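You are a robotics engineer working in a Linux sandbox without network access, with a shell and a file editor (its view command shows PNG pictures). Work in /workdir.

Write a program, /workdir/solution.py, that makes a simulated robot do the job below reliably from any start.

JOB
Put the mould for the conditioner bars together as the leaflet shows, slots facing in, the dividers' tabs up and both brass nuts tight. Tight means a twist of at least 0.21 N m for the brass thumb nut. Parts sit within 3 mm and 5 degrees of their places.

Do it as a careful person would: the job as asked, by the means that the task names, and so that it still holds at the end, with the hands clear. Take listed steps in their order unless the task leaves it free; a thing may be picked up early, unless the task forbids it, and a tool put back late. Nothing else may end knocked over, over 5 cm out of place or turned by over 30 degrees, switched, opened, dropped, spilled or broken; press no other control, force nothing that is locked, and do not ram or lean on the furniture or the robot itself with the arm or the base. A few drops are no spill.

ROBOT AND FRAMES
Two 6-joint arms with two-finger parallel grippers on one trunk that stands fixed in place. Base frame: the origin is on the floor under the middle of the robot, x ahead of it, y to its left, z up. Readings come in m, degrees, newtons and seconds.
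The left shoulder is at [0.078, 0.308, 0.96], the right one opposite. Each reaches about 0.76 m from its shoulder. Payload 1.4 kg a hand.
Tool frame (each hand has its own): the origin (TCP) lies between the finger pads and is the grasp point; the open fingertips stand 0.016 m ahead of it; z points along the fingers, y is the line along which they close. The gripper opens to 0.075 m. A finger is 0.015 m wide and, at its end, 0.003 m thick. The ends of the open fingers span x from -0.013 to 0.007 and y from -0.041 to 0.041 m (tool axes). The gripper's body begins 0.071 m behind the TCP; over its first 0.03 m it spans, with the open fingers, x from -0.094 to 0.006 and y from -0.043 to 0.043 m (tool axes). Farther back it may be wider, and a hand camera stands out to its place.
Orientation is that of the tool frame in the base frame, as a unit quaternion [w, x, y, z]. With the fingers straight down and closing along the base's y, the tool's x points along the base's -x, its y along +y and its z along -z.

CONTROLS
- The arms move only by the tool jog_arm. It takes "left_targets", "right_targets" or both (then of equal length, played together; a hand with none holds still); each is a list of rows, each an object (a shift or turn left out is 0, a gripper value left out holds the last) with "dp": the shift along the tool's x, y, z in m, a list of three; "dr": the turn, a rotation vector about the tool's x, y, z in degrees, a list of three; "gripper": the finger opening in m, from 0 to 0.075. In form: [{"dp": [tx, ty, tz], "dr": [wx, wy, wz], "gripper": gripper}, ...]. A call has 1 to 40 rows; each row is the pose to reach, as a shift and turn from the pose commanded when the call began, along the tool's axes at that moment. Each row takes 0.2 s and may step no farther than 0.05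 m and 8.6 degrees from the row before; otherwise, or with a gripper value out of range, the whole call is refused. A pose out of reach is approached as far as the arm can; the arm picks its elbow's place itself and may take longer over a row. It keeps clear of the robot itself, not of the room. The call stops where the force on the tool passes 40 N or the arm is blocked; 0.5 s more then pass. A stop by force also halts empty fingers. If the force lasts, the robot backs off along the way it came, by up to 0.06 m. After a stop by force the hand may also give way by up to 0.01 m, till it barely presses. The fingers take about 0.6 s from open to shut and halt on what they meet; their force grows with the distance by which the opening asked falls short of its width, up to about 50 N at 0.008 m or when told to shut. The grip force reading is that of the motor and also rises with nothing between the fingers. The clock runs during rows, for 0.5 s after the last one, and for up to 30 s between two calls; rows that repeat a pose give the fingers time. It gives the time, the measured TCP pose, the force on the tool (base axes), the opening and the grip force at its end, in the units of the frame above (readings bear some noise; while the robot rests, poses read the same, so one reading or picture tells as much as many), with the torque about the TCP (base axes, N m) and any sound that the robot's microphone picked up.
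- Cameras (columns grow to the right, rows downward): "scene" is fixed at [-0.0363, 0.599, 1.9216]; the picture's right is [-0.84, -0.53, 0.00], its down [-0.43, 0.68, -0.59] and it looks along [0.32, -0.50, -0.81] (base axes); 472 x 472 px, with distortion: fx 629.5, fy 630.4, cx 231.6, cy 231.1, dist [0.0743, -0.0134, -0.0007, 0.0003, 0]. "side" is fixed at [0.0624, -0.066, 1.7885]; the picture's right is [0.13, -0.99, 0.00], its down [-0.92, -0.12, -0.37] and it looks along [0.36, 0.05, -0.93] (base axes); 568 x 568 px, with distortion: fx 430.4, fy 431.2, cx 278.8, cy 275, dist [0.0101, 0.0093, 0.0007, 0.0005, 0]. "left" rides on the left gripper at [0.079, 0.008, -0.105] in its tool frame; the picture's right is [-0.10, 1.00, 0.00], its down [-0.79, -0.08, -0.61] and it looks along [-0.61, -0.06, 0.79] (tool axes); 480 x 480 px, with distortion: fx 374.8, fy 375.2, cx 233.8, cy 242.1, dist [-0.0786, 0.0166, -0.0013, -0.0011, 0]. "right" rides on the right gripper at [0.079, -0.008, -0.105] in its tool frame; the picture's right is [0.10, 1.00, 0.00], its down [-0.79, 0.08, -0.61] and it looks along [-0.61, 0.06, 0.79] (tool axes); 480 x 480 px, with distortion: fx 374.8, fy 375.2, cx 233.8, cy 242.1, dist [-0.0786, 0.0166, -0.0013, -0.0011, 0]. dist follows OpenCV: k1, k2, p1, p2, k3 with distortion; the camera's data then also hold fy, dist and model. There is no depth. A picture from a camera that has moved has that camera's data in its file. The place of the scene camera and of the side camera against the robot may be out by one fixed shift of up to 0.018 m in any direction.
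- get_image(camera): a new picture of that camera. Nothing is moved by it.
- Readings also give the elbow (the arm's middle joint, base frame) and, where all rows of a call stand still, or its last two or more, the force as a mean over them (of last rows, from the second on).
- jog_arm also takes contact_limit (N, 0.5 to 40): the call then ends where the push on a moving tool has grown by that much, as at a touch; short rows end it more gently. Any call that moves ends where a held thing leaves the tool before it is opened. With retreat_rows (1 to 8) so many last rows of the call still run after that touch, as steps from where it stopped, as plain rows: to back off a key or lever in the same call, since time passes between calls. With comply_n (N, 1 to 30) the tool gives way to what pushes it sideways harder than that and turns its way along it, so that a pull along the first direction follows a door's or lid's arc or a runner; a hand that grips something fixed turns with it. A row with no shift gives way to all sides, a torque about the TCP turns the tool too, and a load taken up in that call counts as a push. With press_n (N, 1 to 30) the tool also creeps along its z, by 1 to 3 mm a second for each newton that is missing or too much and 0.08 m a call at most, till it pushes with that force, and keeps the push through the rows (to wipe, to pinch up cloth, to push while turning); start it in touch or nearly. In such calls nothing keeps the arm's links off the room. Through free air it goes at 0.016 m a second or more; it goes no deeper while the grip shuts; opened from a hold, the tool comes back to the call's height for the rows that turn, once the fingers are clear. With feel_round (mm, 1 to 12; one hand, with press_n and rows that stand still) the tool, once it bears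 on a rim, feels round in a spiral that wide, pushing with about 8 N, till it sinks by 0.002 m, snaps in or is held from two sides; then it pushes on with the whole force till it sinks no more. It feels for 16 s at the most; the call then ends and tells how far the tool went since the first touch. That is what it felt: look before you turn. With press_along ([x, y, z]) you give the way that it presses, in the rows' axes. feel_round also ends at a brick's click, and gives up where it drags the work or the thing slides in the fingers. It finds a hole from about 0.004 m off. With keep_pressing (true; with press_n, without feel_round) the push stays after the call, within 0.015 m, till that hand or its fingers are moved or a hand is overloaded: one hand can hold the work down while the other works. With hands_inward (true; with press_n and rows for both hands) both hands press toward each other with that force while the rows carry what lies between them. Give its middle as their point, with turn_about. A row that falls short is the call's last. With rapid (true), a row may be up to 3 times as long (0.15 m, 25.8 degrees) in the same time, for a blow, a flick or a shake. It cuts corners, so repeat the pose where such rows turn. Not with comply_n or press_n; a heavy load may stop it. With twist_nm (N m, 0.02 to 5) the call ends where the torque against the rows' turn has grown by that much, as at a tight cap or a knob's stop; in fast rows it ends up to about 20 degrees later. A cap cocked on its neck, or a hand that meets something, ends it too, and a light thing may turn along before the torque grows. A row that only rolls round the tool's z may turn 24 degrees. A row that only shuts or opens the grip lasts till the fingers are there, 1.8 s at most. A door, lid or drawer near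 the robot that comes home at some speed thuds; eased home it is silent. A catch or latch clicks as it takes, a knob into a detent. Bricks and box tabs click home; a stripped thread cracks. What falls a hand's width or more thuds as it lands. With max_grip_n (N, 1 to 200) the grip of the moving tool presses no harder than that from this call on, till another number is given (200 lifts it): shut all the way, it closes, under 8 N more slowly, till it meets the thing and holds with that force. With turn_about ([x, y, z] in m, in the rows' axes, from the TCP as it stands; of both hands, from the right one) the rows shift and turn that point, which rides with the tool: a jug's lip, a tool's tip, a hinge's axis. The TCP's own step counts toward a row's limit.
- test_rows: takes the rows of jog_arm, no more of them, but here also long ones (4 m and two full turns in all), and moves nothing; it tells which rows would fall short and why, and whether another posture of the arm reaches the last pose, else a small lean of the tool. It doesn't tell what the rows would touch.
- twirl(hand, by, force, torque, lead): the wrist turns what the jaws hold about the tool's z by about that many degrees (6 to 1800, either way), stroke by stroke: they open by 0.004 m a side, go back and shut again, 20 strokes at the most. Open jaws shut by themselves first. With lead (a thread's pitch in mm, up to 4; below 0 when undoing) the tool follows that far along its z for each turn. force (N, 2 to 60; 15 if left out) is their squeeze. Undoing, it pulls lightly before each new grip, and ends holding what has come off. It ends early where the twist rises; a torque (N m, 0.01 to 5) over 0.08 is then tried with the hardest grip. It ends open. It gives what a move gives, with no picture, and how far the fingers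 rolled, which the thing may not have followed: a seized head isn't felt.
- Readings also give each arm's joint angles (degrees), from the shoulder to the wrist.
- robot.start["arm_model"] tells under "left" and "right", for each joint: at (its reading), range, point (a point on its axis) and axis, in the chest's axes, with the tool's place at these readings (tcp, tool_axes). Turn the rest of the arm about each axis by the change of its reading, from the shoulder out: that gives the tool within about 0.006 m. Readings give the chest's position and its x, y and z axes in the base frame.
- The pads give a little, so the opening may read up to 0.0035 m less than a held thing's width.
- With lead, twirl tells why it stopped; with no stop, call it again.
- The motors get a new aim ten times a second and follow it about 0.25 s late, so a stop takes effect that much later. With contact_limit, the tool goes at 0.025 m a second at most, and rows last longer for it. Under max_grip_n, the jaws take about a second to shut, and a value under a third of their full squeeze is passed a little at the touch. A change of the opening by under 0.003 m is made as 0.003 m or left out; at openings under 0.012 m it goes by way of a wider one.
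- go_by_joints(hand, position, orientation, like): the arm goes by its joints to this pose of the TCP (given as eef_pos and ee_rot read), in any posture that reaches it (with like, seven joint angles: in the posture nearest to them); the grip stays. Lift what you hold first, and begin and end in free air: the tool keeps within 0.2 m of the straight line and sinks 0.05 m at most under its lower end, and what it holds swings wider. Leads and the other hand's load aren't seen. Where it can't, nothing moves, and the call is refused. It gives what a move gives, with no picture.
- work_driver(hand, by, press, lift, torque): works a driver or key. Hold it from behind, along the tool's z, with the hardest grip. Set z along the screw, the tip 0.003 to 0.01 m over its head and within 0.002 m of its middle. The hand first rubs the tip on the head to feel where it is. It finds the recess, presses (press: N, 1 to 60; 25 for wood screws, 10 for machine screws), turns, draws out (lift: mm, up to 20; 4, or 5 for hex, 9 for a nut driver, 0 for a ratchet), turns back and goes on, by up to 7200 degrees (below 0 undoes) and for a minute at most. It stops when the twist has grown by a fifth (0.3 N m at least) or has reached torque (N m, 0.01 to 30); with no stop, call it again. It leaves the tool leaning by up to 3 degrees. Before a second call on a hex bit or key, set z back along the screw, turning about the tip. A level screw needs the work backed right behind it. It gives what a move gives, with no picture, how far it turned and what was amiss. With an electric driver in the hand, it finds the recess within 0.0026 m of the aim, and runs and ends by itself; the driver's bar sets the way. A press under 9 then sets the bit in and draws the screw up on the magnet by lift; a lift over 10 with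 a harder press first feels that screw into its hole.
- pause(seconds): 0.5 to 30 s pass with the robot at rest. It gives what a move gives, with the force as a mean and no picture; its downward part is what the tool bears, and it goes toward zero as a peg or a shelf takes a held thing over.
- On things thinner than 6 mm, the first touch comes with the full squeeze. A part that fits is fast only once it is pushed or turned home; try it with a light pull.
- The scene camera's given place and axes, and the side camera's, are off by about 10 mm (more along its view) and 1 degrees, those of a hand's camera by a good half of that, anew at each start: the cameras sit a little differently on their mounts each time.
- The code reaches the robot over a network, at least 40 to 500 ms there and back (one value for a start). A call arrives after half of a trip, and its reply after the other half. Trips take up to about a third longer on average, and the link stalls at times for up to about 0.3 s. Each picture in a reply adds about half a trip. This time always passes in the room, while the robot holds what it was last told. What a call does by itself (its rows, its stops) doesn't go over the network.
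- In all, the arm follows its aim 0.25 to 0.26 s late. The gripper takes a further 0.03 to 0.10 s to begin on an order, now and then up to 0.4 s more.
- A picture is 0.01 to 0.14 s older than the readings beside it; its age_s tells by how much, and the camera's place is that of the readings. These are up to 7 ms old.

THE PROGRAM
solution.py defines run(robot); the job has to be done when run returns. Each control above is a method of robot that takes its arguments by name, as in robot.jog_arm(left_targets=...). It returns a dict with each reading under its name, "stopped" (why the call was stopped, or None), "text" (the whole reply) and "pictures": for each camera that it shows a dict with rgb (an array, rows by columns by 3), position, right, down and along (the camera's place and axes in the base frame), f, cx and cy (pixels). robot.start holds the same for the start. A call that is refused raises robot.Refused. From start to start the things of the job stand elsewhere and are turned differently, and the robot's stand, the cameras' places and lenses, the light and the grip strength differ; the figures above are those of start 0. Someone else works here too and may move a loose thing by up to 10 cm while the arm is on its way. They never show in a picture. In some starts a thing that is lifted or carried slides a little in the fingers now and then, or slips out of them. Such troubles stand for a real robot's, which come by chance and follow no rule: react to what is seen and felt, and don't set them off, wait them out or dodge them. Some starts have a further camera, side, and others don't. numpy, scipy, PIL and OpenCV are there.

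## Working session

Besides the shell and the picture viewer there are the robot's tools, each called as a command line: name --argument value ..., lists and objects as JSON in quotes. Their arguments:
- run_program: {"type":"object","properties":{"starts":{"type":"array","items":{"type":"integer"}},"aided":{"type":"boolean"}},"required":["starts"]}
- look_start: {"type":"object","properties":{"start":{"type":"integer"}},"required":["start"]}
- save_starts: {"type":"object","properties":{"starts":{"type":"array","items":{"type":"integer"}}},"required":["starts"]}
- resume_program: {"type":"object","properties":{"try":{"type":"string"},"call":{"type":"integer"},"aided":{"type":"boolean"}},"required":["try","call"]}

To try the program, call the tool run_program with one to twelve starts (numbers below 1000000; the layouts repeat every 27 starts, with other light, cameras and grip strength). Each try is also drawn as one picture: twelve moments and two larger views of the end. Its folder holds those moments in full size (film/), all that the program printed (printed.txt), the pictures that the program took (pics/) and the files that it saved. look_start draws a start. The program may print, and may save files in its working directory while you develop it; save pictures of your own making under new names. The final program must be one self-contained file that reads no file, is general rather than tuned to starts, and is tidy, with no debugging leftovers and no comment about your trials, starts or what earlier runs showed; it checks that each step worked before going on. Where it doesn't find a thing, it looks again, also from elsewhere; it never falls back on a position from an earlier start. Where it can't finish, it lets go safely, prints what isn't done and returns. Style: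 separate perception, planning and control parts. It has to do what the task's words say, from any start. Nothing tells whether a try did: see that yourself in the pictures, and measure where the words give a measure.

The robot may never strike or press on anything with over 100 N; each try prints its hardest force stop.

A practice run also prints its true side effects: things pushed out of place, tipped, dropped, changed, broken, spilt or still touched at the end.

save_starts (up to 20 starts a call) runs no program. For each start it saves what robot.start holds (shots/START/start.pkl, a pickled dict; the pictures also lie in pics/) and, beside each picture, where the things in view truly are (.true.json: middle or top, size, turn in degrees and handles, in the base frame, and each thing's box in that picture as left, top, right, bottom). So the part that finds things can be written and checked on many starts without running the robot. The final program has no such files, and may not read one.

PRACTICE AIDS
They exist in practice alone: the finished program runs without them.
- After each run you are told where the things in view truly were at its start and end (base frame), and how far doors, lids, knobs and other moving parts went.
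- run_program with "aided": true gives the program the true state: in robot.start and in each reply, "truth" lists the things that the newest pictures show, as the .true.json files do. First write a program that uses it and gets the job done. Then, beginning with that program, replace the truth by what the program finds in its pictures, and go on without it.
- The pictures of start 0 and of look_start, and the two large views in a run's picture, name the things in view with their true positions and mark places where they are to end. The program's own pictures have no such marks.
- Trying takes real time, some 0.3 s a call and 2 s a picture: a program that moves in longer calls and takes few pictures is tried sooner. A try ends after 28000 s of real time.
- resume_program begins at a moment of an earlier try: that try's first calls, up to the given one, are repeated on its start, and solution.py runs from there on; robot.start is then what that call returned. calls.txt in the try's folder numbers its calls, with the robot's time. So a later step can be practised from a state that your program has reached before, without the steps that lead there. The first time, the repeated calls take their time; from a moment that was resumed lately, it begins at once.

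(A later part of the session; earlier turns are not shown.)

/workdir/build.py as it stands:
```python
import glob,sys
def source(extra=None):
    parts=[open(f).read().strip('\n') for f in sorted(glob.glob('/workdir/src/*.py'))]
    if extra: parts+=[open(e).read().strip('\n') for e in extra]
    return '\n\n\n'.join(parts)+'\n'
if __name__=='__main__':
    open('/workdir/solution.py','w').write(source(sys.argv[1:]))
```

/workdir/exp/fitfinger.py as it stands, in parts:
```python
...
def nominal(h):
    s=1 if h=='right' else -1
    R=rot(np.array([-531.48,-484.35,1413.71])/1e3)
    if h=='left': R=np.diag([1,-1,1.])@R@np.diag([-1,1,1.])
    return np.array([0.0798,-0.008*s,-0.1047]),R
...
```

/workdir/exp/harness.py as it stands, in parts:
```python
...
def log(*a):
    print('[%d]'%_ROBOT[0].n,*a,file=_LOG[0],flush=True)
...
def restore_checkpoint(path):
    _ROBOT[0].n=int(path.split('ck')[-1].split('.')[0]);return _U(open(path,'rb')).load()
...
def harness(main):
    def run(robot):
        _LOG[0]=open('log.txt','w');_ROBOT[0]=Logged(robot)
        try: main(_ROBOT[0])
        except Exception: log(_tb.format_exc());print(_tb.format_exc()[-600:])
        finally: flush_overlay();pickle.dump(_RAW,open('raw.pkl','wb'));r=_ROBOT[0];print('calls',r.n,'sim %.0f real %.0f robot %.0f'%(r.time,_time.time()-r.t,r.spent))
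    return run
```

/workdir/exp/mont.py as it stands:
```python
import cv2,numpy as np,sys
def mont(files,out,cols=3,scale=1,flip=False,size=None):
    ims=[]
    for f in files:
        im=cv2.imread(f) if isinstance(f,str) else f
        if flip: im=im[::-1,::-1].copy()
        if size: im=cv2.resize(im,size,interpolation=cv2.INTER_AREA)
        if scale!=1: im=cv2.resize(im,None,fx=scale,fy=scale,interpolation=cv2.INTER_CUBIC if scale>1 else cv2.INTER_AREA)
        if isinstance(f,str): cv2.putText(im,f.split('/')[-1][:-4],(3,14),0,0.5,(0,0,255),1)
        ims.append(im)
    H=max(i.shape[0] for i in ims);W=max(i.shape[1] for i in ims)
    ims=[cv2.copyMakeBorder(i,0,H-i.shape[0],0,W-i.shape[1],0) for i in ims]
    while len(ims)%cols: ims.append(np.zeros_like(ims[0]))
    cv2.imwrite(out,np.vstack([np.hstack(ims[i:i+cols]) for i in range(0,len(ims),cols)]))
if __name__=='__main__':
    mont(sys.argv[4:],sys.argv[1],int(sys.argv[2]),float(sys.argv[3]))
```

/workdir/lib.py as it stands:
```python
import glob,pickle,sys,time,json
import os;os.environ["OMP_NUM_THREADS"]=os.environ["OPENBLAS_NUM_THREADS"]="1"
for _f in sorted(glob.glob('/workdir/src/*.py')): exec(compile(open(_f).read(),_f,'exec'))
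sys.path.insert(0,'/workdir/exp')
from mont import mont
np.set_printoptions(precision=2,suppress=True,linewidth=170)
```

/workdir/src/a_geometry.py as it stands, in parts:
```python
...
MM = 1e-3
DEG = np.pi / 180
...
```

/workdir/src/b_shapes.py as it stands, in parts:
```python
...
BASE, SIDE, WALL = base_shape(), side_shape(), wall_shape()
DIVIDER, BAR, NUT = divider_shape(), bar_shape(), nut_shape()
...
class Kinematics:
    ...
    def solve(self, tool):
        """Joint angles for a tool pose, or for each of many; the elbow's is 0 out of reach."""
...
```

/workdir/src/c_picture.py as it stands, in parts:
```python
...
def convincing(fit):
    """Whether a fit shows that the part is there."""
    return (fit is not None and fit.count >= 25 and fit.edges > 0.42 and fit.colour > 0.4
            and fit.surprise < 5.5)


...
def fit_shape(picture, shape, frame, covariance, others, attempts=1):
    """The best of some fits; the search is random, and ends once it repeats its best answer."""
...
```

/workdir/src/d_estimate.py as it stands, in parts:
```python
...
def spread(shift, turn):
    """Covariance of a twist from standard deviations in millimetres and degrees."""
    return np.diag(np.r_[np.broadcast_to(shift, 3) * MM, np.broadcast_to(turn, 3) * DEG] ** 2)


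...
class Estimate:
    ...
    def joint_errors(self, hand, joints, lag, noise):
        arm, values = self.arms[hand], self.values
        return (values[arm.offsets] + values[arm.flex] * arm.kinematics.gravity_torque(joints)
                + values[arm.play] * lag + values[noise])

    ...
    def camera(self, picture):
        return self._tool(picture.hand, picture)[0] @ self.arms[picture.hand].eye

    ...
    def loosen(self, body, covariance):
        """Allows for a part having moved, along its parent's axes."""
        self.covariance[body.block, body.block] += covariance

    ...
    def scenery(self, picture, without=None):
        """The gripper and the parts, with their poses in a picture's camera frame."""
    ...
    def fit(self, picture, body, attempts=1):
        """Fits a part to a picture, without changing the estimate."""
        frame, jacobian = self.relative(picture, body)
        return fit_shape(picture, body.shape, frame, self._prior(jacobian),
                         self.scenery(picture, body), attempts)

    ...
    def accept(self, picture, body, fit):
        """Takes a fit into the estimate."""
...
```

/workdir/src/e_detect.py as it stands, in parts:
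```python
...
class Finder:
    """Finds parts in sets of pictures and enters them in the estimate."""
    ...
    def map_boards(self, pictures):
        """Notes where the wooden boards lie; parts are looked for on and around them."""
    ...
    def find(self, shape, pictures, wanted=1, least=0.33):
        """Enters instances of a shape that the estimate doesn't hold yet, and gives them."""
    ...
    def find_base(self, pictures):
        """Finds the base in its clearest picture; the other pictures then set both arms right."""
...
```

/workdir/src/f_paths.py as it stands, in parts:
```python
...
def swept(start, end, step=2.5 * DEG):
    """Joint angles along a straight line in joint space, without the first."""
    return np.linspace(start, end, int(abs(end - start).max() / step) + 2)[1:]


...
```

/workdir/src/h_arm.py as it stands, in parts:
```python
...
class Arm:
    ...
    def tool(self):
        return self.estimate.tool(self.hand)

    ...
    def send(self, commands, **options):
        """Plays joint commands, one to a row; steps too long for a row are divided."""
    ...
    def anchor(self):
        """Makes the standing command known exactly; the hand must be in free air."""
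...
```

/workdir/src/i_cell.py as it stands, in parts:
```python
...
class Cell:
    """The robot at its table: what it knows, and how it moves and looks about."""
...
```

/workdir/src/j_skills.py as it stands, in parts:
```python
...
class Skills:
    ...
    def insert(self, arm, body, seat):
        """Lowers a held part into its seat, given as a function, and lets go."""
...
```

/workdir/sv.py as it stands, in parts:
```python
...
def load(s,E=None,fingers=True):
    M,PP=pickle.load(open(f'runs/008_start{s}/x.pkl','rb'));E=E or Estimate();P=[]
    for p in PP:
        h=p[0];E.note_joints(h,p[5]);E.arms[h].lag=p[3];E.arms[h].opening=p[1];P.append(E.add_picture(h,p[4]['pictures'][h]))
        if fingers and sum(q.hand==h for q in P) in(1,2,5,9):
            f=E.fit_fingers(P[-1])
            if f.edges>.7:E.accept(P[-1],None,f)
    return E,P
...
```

```bash
cd /workdir && cat > /tmp/t.py <<'EOF'
import sys;sys.path.insert(0,'/workdir')
from ck import *
cell,i=restore_checkpoint('/workdir/runs/009_start5/ck128.pkl');E=cell.estimate;a=cell.arms['right'];k=a.kinematics;st=a.state
print(E.values[st.offsets]/DEG,E.values[st.stand]/MM,E.values[st.flex]/DEG)
for q in ([-15,15,80,80,70,0],[-15,15,80,78,125,0],[ 12.79,49.19,56.95,49.36,59.8,-58.11],[ 16.94,52.98,47.19,59.11,57.39,-67.2 ],[ 21.24,55.87,37.19,62.01,54.91,-77.6 ],[ 24.61,59.69,38.61,59.93,51.89,-85.69]):
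    q=np.array(q)*DEG;t=k.tool(q+E.joint_errors('right',q,0*q,st.noise));print(q/DEG,st.nominal.solve(t)/DEG,t[:3,3].round(3),st.nominal.tool(q)[:3,3].round(3))
EOF
python /tmp/t.py; grep -n "end wall" runs/011_start5/log.txt | tail -3 | cut -c1-200
```

```text
[ 0.33 -0.82 -1.16 11.13 -2.17 -1.93] [ 42.4   -8.87 -13.22] [ 0.    0.12  0.05  0.72  0.1  -0.12]
[-15.  15.  80.  80.  70.   0.] [-14.34  24.94  68.48  91.7   67.79  -1.57] [ 0.38 -0.32  1.02] [ 0.38 -0.33  1.02]
[-15.  15.  80.  78. 125.   0.] [-14.34  25.06  68.32  90.13 122.75  -1.55] [ 0.35 -0.47  1.03] [ 0.34 -0.47  1.04]
[ 12.79  49.19  56.95  49.36  59.8  -58.11] [ 11.14  73.14   0.    81.02  57.18 -62.33] [ 0.58 -0.14  0.88] [ 0.58 -0.13  0.9 ]
[ 16.94  52.98  47.19  59.11  57.39 -67.2 ] [ 15.01  72.16   0.    86.08  54.86 -71.86] [ 0.57 -0.1   0.89] [ 0.57 -0.09  0.91]
[ 21.24  55.87  37.19  62.01  54.91 -77.6 ] [ 19.04  70.21   0.    84.28  52.17 -82.64] [ 0.57 -0.05  0.91] [ 0.58 -0.04  0.94]
[ 24.61  59.69  38.61  59.93  51.89 -85.69] [ 22.23  74.46   0.    83.57  49.27 -91.14] [ 0.56 -0.01  0.88] [0.56 0.   0.9 ]
2:[128] TRANSFER end wall right lean -10.0 contact [0.   0.   0.04] q [[ -9.27  35.97 106.44   1.66  70.67  -9.08]
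5:[130]   sight end wall True n128 e0.90 col0.80 con0.56 s1.6 shift [-1.2  0.9 -1.5] [0.3 0.  0.2] est-true [ 4.3  0.1 -0.9] yaw 0.9 tilt 1/0
13:[136]   sight end wall True n 69 e0.91 col0.84 con0.80 s1.4 shift [-0.7  0.8 -2.6] [ 0.7  0.2 -0.4] est-true [ 3.1  0.1 -3.4] yaw 0.4 tilt 11/11
```

```bash
cd /workdir && cat > exp/x3.py <<'EOF'
def main(robot):
    cell=Cell(robot);a=cell.arms['right'];a.anchor()
    def go(*q): 
        q=np.array(q)*DEG;ok=a.send(np.vstack([swept(a.command,q,5*DEG),q]));log(q/DEG,(a.reading-q)/DEG,a.reply['right_contact_force'],a.reply['right_moment'],a.reply['right_elbow'],ok)
        if not ok: a.anchor()
        return ok and abs(q-a.reading).max()<3*DEG
    for q1,q2,q4,q6,q7 in ((-15,40,60,90,0),(-15,45,48,90,0),(-15,50,37,90,0),(-15,56,37,55,-78),(21,56,37,55,-78)):
        go(q1,q2,q4,50,q6,q7)
        for q5 in (58,64,70,76):
            if not go(q1,q2,q4,q5,q6,q7): break
    robot.get_image(camera='scene')
run=harness(main)
EOF
python build.py exp/harness.py exp/x3.py
```

```text
(no output)
```

run_program --starts '[5]' --aided true

```text
start 5: the program ran to its end; ended at 40 s after 24 calls; force stops 0; side effects: none; picture: runs/013_start5/film.png
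truly, at the start (base frame, m): mould base middle [0.462, -0.054, 0.787], turned -158.0 degrees; slotted side middle [0.651, 0.083, 0.774], turned 79.0 degrees; end wall middle [0.565, -0.267, 0.771], turned -81.0 degrees; clamp bar middle [0.404, 0.308, 0.757], turned -83.0 degrees; slotted side middle [0.527, 0.323, 0.775], turned -98.0 degrees; end wall middle [0.576, -0.336, 0.771], turned -81.0 degrees; clamp bar middle [0.366, 0.224, 0.754], turned 111.0 degrees; pink divider middle [0.416, -0.25, 0.783], turned -81.0 degrees; pink divider middle [0.424, -0.299, 0.783], turned -81.0 degrees; pink divider middle [0.432, -0.349, 0.783], turned -81.0 degrees; pink divider middle [0.44, -0.398, 0.783], turned -81.0 degrees; pink divider middle [0.447, -0.447, 0.783], turned -81.0 degrees; brass thumb nut middle [0.523, 0.158, 0.758], turned -61.0 degrees; brass thumb nut middle [0.453, 0.265, 0.758], turned -131.0 degrees; parts board middle [0.485, 0.228, 0.744], turned -83.0 degrees; parts board middle [0.491, -0.339, 0.751], turned -81.0 degrees
truly, at the end (base frame, m): mould base middle [0.462, -0.054, 0.787], turned -158.0 degrees; slotted side middle [0.651, 0.083, 0.774], turned 79.0 degrees; end wall middle [0.565, -0.267, 0.771], turned -81.0 degrees; clamp bar middle [0.404, 0.308, 0.757], turned -83.0 degrees; slotted side middle [0.527, 0.323, 0.775], turned -98.0 degrees; end wall middle [0.576, -0.336, 0.771], turned -81.0 degrees; clamp bar middle [0.366, 0.224, 0.754], turned 111.0 degrees; pink divider middle [0.416, -0.25, 0.783], turned -81.0 degrees; pink divider middle [0.424, -0.299, 0.783], turned -81.0 degrees; pink divider middle [0.432, -0.349, 0.783], turned -81.0 degrees; pink divider middle [0.44, -0.398, 0.783], turned -81.0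 degrees; pink divider middle [0.447, -0.447, 0.783], turned -81.0 degrees; brass thumb nut middle [0.523, 0.158, 0.758], turned -61.0 degrees; brass thumb nut middle [0.453, 0.265, 0.758], turned -131.0 degrees; parts board middle [0.485, 0.228, 0.744], turned -83.0 degrees; leaflet middle [0.833, -0.124, 0.873], turned -90.0 degrees
calls 24 sim 39 real 62 robot 62
```

```bash
cd /workdir && cut -c1-170 runs/013_start5/log.txt
```

```text
[2] [-15.  40.  60.  50.  90.   0.] [-0.14 -0.5   0.38  1.08  0.01 -0.9 ] [-4.3, 1.4, -1.7] [0.0, 0.02, 0.02] [0.2411, -0.3489, 1.1641] True
[3] [-15.  40.  60.  58.  90.   0.] [-0.15 -0.43 -0.32 -0.4   0.08 -0.4 ] [-3.6, 1.0, -0.8] [-0.04, 0.0, 0.04] [0.2419, -0.349, 1.1639] True
[4] [-15.  40.  60.  64.  90.   0.] [-0.16 -0.45 -0.4   0.16  0.09 -0.5 ] [-4.7, 0.6, -1.6] [-0.06, -0.04, 0.0] [0.2409, -0.349, 1.164] True
[5] [-15.  40.  60.  70.  90.   0.] [-0.17 -0.3  -0.71 -0.21  0.19 -0.4 ] [0.1, 0.2, 0.1] [-0.01, 0.0, 0.0] [0.2419, -0.3492, 1.1628] True
[6] [-15.  40.  60.  76.  90.   0.] [-0.17 -0.3  -0.7  -2.6   0.29 -0.5 ] [-1.7, -0.1, 0.4] [-0.01, -0.12, 0.01] [0.2419, -0.3492, 1.1628] True
[7] [-15.  45.  48.  50.  90.   0.] [-0.11 -1.25  0.27  1.33 -0.1  -0.2 ] [-5.7, 1.1, -0.9] [0.01, 0.03, 0.0] [0.2549, -0.353, 1.1511] True
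[8] [-15.  45.  48.  58.  90.   0.] [-0.14 -0.9  -0.3  -0.6   0.01 -0.3 ] [0.1, 1.1, -0.4] [0.02, -0.07, 0.01] [0.2568, -0.3531, 1.1503] True
[9] [-15.  45.  48.  64.  90.   0.] [-0.11 -0.69  0.01 -1.    0.1  -0.3 ] [1.9, -0.7, 0.5] [-0.02, -0.03, 0.03] [0.2571, -0.3529, 1.1492] True
[10] [-15.  45.  48.  70.  90.   0.] [-0.14 -0.89  0.04 -0.16  0.11 -0.4 ] [-2.2, 0.8, -1.1] [-0.02, -0.02, 0.02] [0.2571, -0.3529, 1.1501] True
[11] [-15.  45.  48.  76.  90.   0.] [-0.12 -0.69 -0.3  -5.41  0.21 -0.4 ] [0.5, -0.8, 1.1] [-0.11, -0.3, -0.01] [0.2571, -0.3531, 1.1492] True
[12] [-15.  50.  37.  50.  90.   0.] [-0.09 -1.25  1.54  0.82 -0.1  -0.1 ] [-6.9, 2.2, -1.5] [0.01, 0.02, 0.0] [0.2708, -0.3571, 1.134] True
[13] [-15.  50.  37.  58.  90.   0.] [-0.09 -0.49 -0.09 -1.09 -0.1  -0.2 ] [1.8, -1.0, 0.6] [-0.02, 0.0, -0.01] [0.273, -0.357, 1.1319] True
[14] [-15.  50.  37.  64.  90.   0.] [-0.08 -0.46  0.81 -1.21 -0.01 -0.2 ] [-1.1, -0.4, 0.3] [-0.07, -0.03, -0.03] [0.273, -0.3578, 1.131] True
[15] [-15.  50.  37.  70.  90.   0.] [-0.1  -0.91  0.58 -5.12  0.   -0.3 ] [-4.7, 1.3, -2.4] [-0.11, -0.27, 0.01] [0.272, -0.3569, 1.1329] True
[16] [-15.  56.  37.  50.  55. -78.] [-0.03 -1.96  0.59 -0.54  1.12  0.89] [-6.0, 1.4, -1.7] [-0.05, 0.02, -0.03] [0.286, -0.3609, 1.1148] True
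[17] [-15.  56.  37.  58.  55. -78.] [-0.12 -0.61  0.81 -0.48  0.9   0.5 ] [-6.2, 2.0, -1.8] [-0.05, 0.02, -0.08] [0.2888, -0.3621, 1.11] True
[18] [-15.  56.  37.  64.  55. -78.] [-0.08 -0.3   2.48 -1.52  0.8   0.4 ] [-17.0, 6.3, -6.3] [-0.08, -0.11, -0.04] [0.2902, -0.3619, 1.1089] True
[19] [-15.  56.  37.  70.  55. -78.] [-0.04  0.81  1.22 -4.48  0.81  0.4 ] [6.0, -2.0, 0.5] [-0.09, -0.15, 0.0] [0.293, -0.362, 1.105] True
[20] [ 21.  56.  37.  50.  55. -78.] [-0.08  0.1   0.6   0.21  0.8   0.7 ] [-7.3, -2.9, -2.4] [-0.01, 0.01, -0.03] [0.283, -0.215, 1.107] True
[21] [ 21.  56.  37.  58.  55. -78.] [-0.06  0.72 -0.7  -0.42  0.49  0.5 ] [1.8, 1.3, -0.5] [0.0, -0.02, -0.07] [0.285, -0.214, 1.105] True
[22] [ 21.  56.  37.  64.  55. -78.] [ 0.02  1.02 -0.09 -1.5   0.4   0.6 ] [3.1, 0.3, 0.6] [0.03, -0.04, -0.02] [0.285, -0.2128, 1.1039] True
[23] [ 21.  56.  37.  70.  55. -78.] [ 0.04  0.86 -0.5  -7.07  0.18  0.61] [3.4, 0.7, 0.2] [0.14, -0.33, 0.0] [0.285, -0.2128, 1.1039] True
```

```bash
cd /workdir && cat > t24.py <<'EOF'
from sv import *
import lib
from multiprocessing import Pool;cv2.setNumThreads(1)
def one(s):
    E,P=load(s);F=Finder(E);F.find_base(P);F.map_boards(P)
    for sh,n in((SIDE,2),(WALL,2),(DIVIDER,5),(BAR,2)):F.find(sh,P,n)
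    for p in P:E.covariance[p.slot,p.slot]+=np.eye(6)*(.5*DEG)**2
    for b in E.bodies:E.loosen(b,spread((2,2,.2),(.1,.1,.3)))
    M=[]
    for rep in range(2):
      for i,p in enumerate(P):
        for j,b in enumerate(E.bodies):
            f=E.fit(p,b)
            if convincing(f) and f.edges>.6:
                if rep==0:E.accept(p,b,f)
                else:
                    g=fit_shape(p,b.shape,f.frame,spread(1.5,.8),E.scenery(p,b))
                    if convincing(g) and g.edges>.6:M.append((i,j,g.frame,g.information))
    return s,[(p.hand,p.joints,p.lag,E.camera(p)) for p in P],[(b.shape.name,b.frame) for b in E.bodies],M,{h:(E.values[a.offsets],E.values[a.flex],E.values[a.stand],a.eye) for h,a in E.arms.items()}
pickle.dump(Pool(2).map(one,[3,5,8,10,12,14,17,20,25,26]),open('v/ba.pkl','wb'))
EOF
time python t24.py; python - <<'EOF'
import pickle,numpy as np
np.set_printoptions(precision=1,suppress=True,linewidth=170)
for s,P,B,M,A in pickle.load(open('/workdir/v/ba.pkl','rb')): print(s,len(M),[(np.degrees(A[h][0]),A[h][2]*1e3) for h in A])
EOF
```

```text
3 103 [(array([ 0.3, -0.4,  0.6,  0.3,  0.1,  6.2]), array([5. , 6.2, 2.4])), (array([ 0.3, -0.5,  1.3, -3.1,  1.4,  3.1]), array([-8.2, -1.8,  7.2]))]
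5 78 [(array([-0. , -1.5,  0.4,  1.9,  0.4, -3. ]), array([ 7.8, -1.6, -3.2])), (array([-0. , -1.1, -2.8, 12.6, -2.3, -2.1]), array([ 41. ,  -7.4, -19.4]))]
8 79 [(array([ 0.8, -1.1, -0.4,  4.2,  2.3, -2.1]), array([16.1, -2.5, -4.8])), (array([ 0.5, -0.6,  0.9, -2.4,  1.1, -1. ]), array([-5.4, -0.8,  6.2]))]
10 106 [(array([-0.6, -1.1,  0. ,  0. , -1. , -2. ]), array([-1. , -0.5, -0.2])), (array([-0. , -0.6, -0.1, -4.9, -0.2, -0. ]), array([-20.4,  -1.8,   2.9]))]
12 62 [(array([ 0.3, -1. ,  0.6, -0.4,  0.5, -0.5]), array([1.1, 1.6, 2.6])), (array([ 0.2, -0.8,  1.2, -3.2,  0.9,  0.7]), array([-8.2, -0.5,  6.8]))]
14 76 [(array([ 0.4, -1.3,  0.4, -0.5,  1.7, -0.5]), array([-1.7, -3.2,  2.5])), (array([ 0.4, -0.7,  0.7, -3.2,  1.1,  0.3]), array([-10.5,  -1.3,   6.1]))]
17 80 [(array([ 0. , -1.5,  0.7,  0.2, -0.1,  0.7]), array([2.6, 1.5, 0.4])), (array([-0.1, -0.4,  1.2, -2.8, -1.3, -0.4]), array([-6.4, -4.1,  8.4]))]
20 72 [(array([ 0.8, -0.7,  1.3, -0.7,  2. ,  3.1]), array([4.8, 3. , 6.7])), (array([ 0.6, -1.1,  0.8,  1.7,  1.5, -1. ]), array([10.7,  0.3, -0.5]))]
25 103 [(array([ 0.5, -0.8,  0.6, -0.8,  2.7, -3.5]), array([-3.5, -5.4,  4.9])), (array([ 0.5, -1.2,  0.3,  1.6,  1. , -0.6]), array([ 7.8, -1.4, -1.4]))]
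26 70 [(array([ 0.6, -1.7, -0.1,  3.1,  2.4, -3.3]), array([10.2, -5.1, -4.9])), (array([ 0.1, -0.7,  1.4, -0.7, -0.5,  0.8]), array([ 3.8, -4.2,  7. ]))]
real	3m3.701s
user	5m11.913s
sys	0m1.804s
```

```bash
cd /workdir && ls -la . src exp && wc -l src/*.py
```

```text
.:
total 276
drwxr-xr-x  9 agent agent   4096 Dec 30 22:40 .
drwxr-xr-x 22 root  root    4096 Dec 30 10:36 ..
-rw-r--r--  1 agent agent   2993 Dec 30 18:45 bench.py
-rw-r--r--  1 agent agent    319 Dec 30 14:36 build.py
-rw-r--r--  1 agent agent   1339 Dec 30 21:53 ck.py
-rw-r--r--  1 agent agent   1455 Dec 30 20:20 dev.py
drwxr-xr-x  2 agent agent   4096 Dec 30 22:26 exp
-rw-r--r--  1 agent agent   2396 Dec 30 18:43 geo.py
-rw-r--r--  1 agent agent    320 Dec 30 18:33 lib.py
drwxr-xr-x  2 agent agent   4096 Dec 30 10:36 pics
drwxr-xr-x 36 agent agent   4096 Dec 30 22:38 runs
drwxr-xr-x 29 agent agent   4096 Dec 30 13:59 shots
-rw-r--r--  1 agent agent 108631 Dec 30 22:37 solution.py
drwxr-xr-x  2 agent agent   4096 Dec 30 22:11 src
drwxr-xr-x  3 agent agent   4096 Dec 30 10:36 start0
-rw-r--r--  1 agent agent   1398 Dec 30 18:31 sv.py
-rw-r--r--  1 agent agent    757 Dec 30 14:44 t1.py
-rw-r--r--  1 agent agent    521 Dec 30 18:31 t10.py
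-rw-r--r--  1 agent agent   1300 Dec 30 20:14 t11.py
-rw-r--r--  1 agent agent    420 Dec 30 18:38 t12.py
-rw-r--r--  1 agent agent    162 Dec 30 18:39 t13.py
-rw-r--r--  1 agent agent    348 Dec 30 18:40 t14.py
-rw-r--r--  1 agent agent    875 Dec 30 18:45 t15.py
-rw-r--r--  1 agent agent   1651 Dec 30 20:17 t16.py
-rw-r--r--  1 agent agent   1198 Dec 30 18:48 t17.py
-rw-r--r--  1 agent agent    577 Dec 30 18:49 t18.py
-rw-r--r--  1 agent agent   1161 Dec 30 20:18 t19.py
-rw-r--r--  1 agent agent   2415 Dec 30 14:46 t2.py
-rw-r--r--  1 agent agent   1672 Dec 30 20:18 t20.py
-rw-r--r--  1 agent agent    519 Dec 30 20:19 t21.py
-rw-r--r--  1 agent agent    656 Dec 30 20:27 t22.py
-rw-r--r--  1 agent agent    471 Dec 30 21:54 t23.py
-rw-r--r--  1 agent agent   1042 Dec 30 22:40 t24.py
-rw-r--r--  1 agent agent   1237 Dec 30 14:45 t3.py
-rw-r--r--  1 agent agent    933 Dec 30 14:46 t4.py
-rw-r--r--  1 agent agent   1630 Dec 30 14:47 t5.py
-rw-r--r--  1 agent agent    674 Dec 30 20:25 t6.py
-rw-r--r--  1 agent agent   1034 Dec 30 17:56 t7.py
-rw-r--r--  1 agent agent   1463 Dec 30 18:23 t8.py
-rw-r--r--  1 agent agent   1190 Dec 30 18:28 t9.py
drwxr-xr-x  2 agent agent   4096 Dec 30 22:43 v

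exp:
total 116
drwxr-xr-x 2 agent agent  4096 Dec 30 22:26 .
drwxr-xr-x 9 agent agent  4096 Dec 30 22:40 ..
-rw-r--r-- 1 agent agent   312 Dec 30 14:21 B9.pkl
-rw-r--r-- 1 agent agent  2129 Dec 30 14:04 base0.py
-rw-r--r-- 1 agent agent  1155 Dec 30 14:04 e1.py
-rw-r--r-- 1 agent agent  1529 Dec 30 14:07 e2.py
-rw-r--r-- 1 agent agent   937 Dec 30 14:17 e3.py
-rw-r--r-- 1 agent agent  1925 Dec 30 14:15 fitarm.py
-rw-r--r-- 1 agent agent  5541 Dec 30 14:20 fitfinger.py
-rw-r--r-- 1 agent agent  5616 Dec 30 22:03 harness.py
-rw-r--r-- 1 agent agent  1676 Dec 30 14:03 kin0.py
-rw-r--r-- 1 agent agent  1096 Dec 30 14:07 kin1.py
-rw-r--r-- 1 agent agent   906 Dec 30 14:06 mont.py
-rw-r--r-- 1 agent agent  3742 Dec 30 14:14 sfm.py
-rw-r--r-- 1 agent agent 28138 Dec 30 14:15 sfm9.pkl
-rw-r--r-- 1 agent agent  2310 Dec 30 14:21 tomo.py
-rw-r--r-- 1 agent agent  1192 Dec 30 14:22 tomo2.py
-rw-r--r-- 1 agent agent  1288 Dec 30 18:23 x1.py
-rw-r--r-- 1 agent agent  3331 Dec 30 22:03 x2.py
-rw-r--r-- 1 agent agent   637 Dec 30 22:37 x3.py
-rw-r--r-- 1 agent agent   414 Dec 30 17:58 x_log.py

src:
total 132
drwxr-xr-x 2 agent agent  4096 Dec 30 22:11 .
drwxr-xr-x 9 agent agent  4096 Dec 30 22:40 ..
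-rw-r--r-- 1 agent agent  3415 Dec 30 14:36 a_geometry.py
-rw-r--r-- 1 agent agent 13249 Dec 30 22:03 b_shapes.py
-rw-r--r-- 1 agent agent 19698 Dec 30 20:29 c_picture.py
-rw-r--r-- 1 agent agent 13355 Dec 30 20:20 d_estimate.py
-rw-r--r-- 1 agent agent 14315 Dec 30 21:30 e_detect.py
-rw-r--r-- 1 agent agent  8134 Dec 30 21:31 f_paths.py
-rw-r--r-- 1 agent agent  8419 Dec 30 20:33 g_grasps.py
-rw-r--r-- 1 agent agent  1536 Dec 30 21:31 g_seats.py
-rw-r--r-- 1 agent agent 10407 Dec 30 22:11 h_arm.py
-rw-r--r-- 1 agent agent  4370 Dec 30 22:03 i_cell.py
-rw-r--r-- 1 agent agent  5456 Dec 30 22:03 j_skills.py
   103 src/a_geometry.py
   266 src/b_shapes.py
   400 src/c_picture.py
   294 src/d_estimate.py
   281 src/e_detect.py
   164 src/f_paths.py
   175 src/g_grasps.py
    23 src/g_seats.py
   213 src/h_arm.py
   102 src/i_cell.py
   121 src/j_skills.py
  2142 total
```

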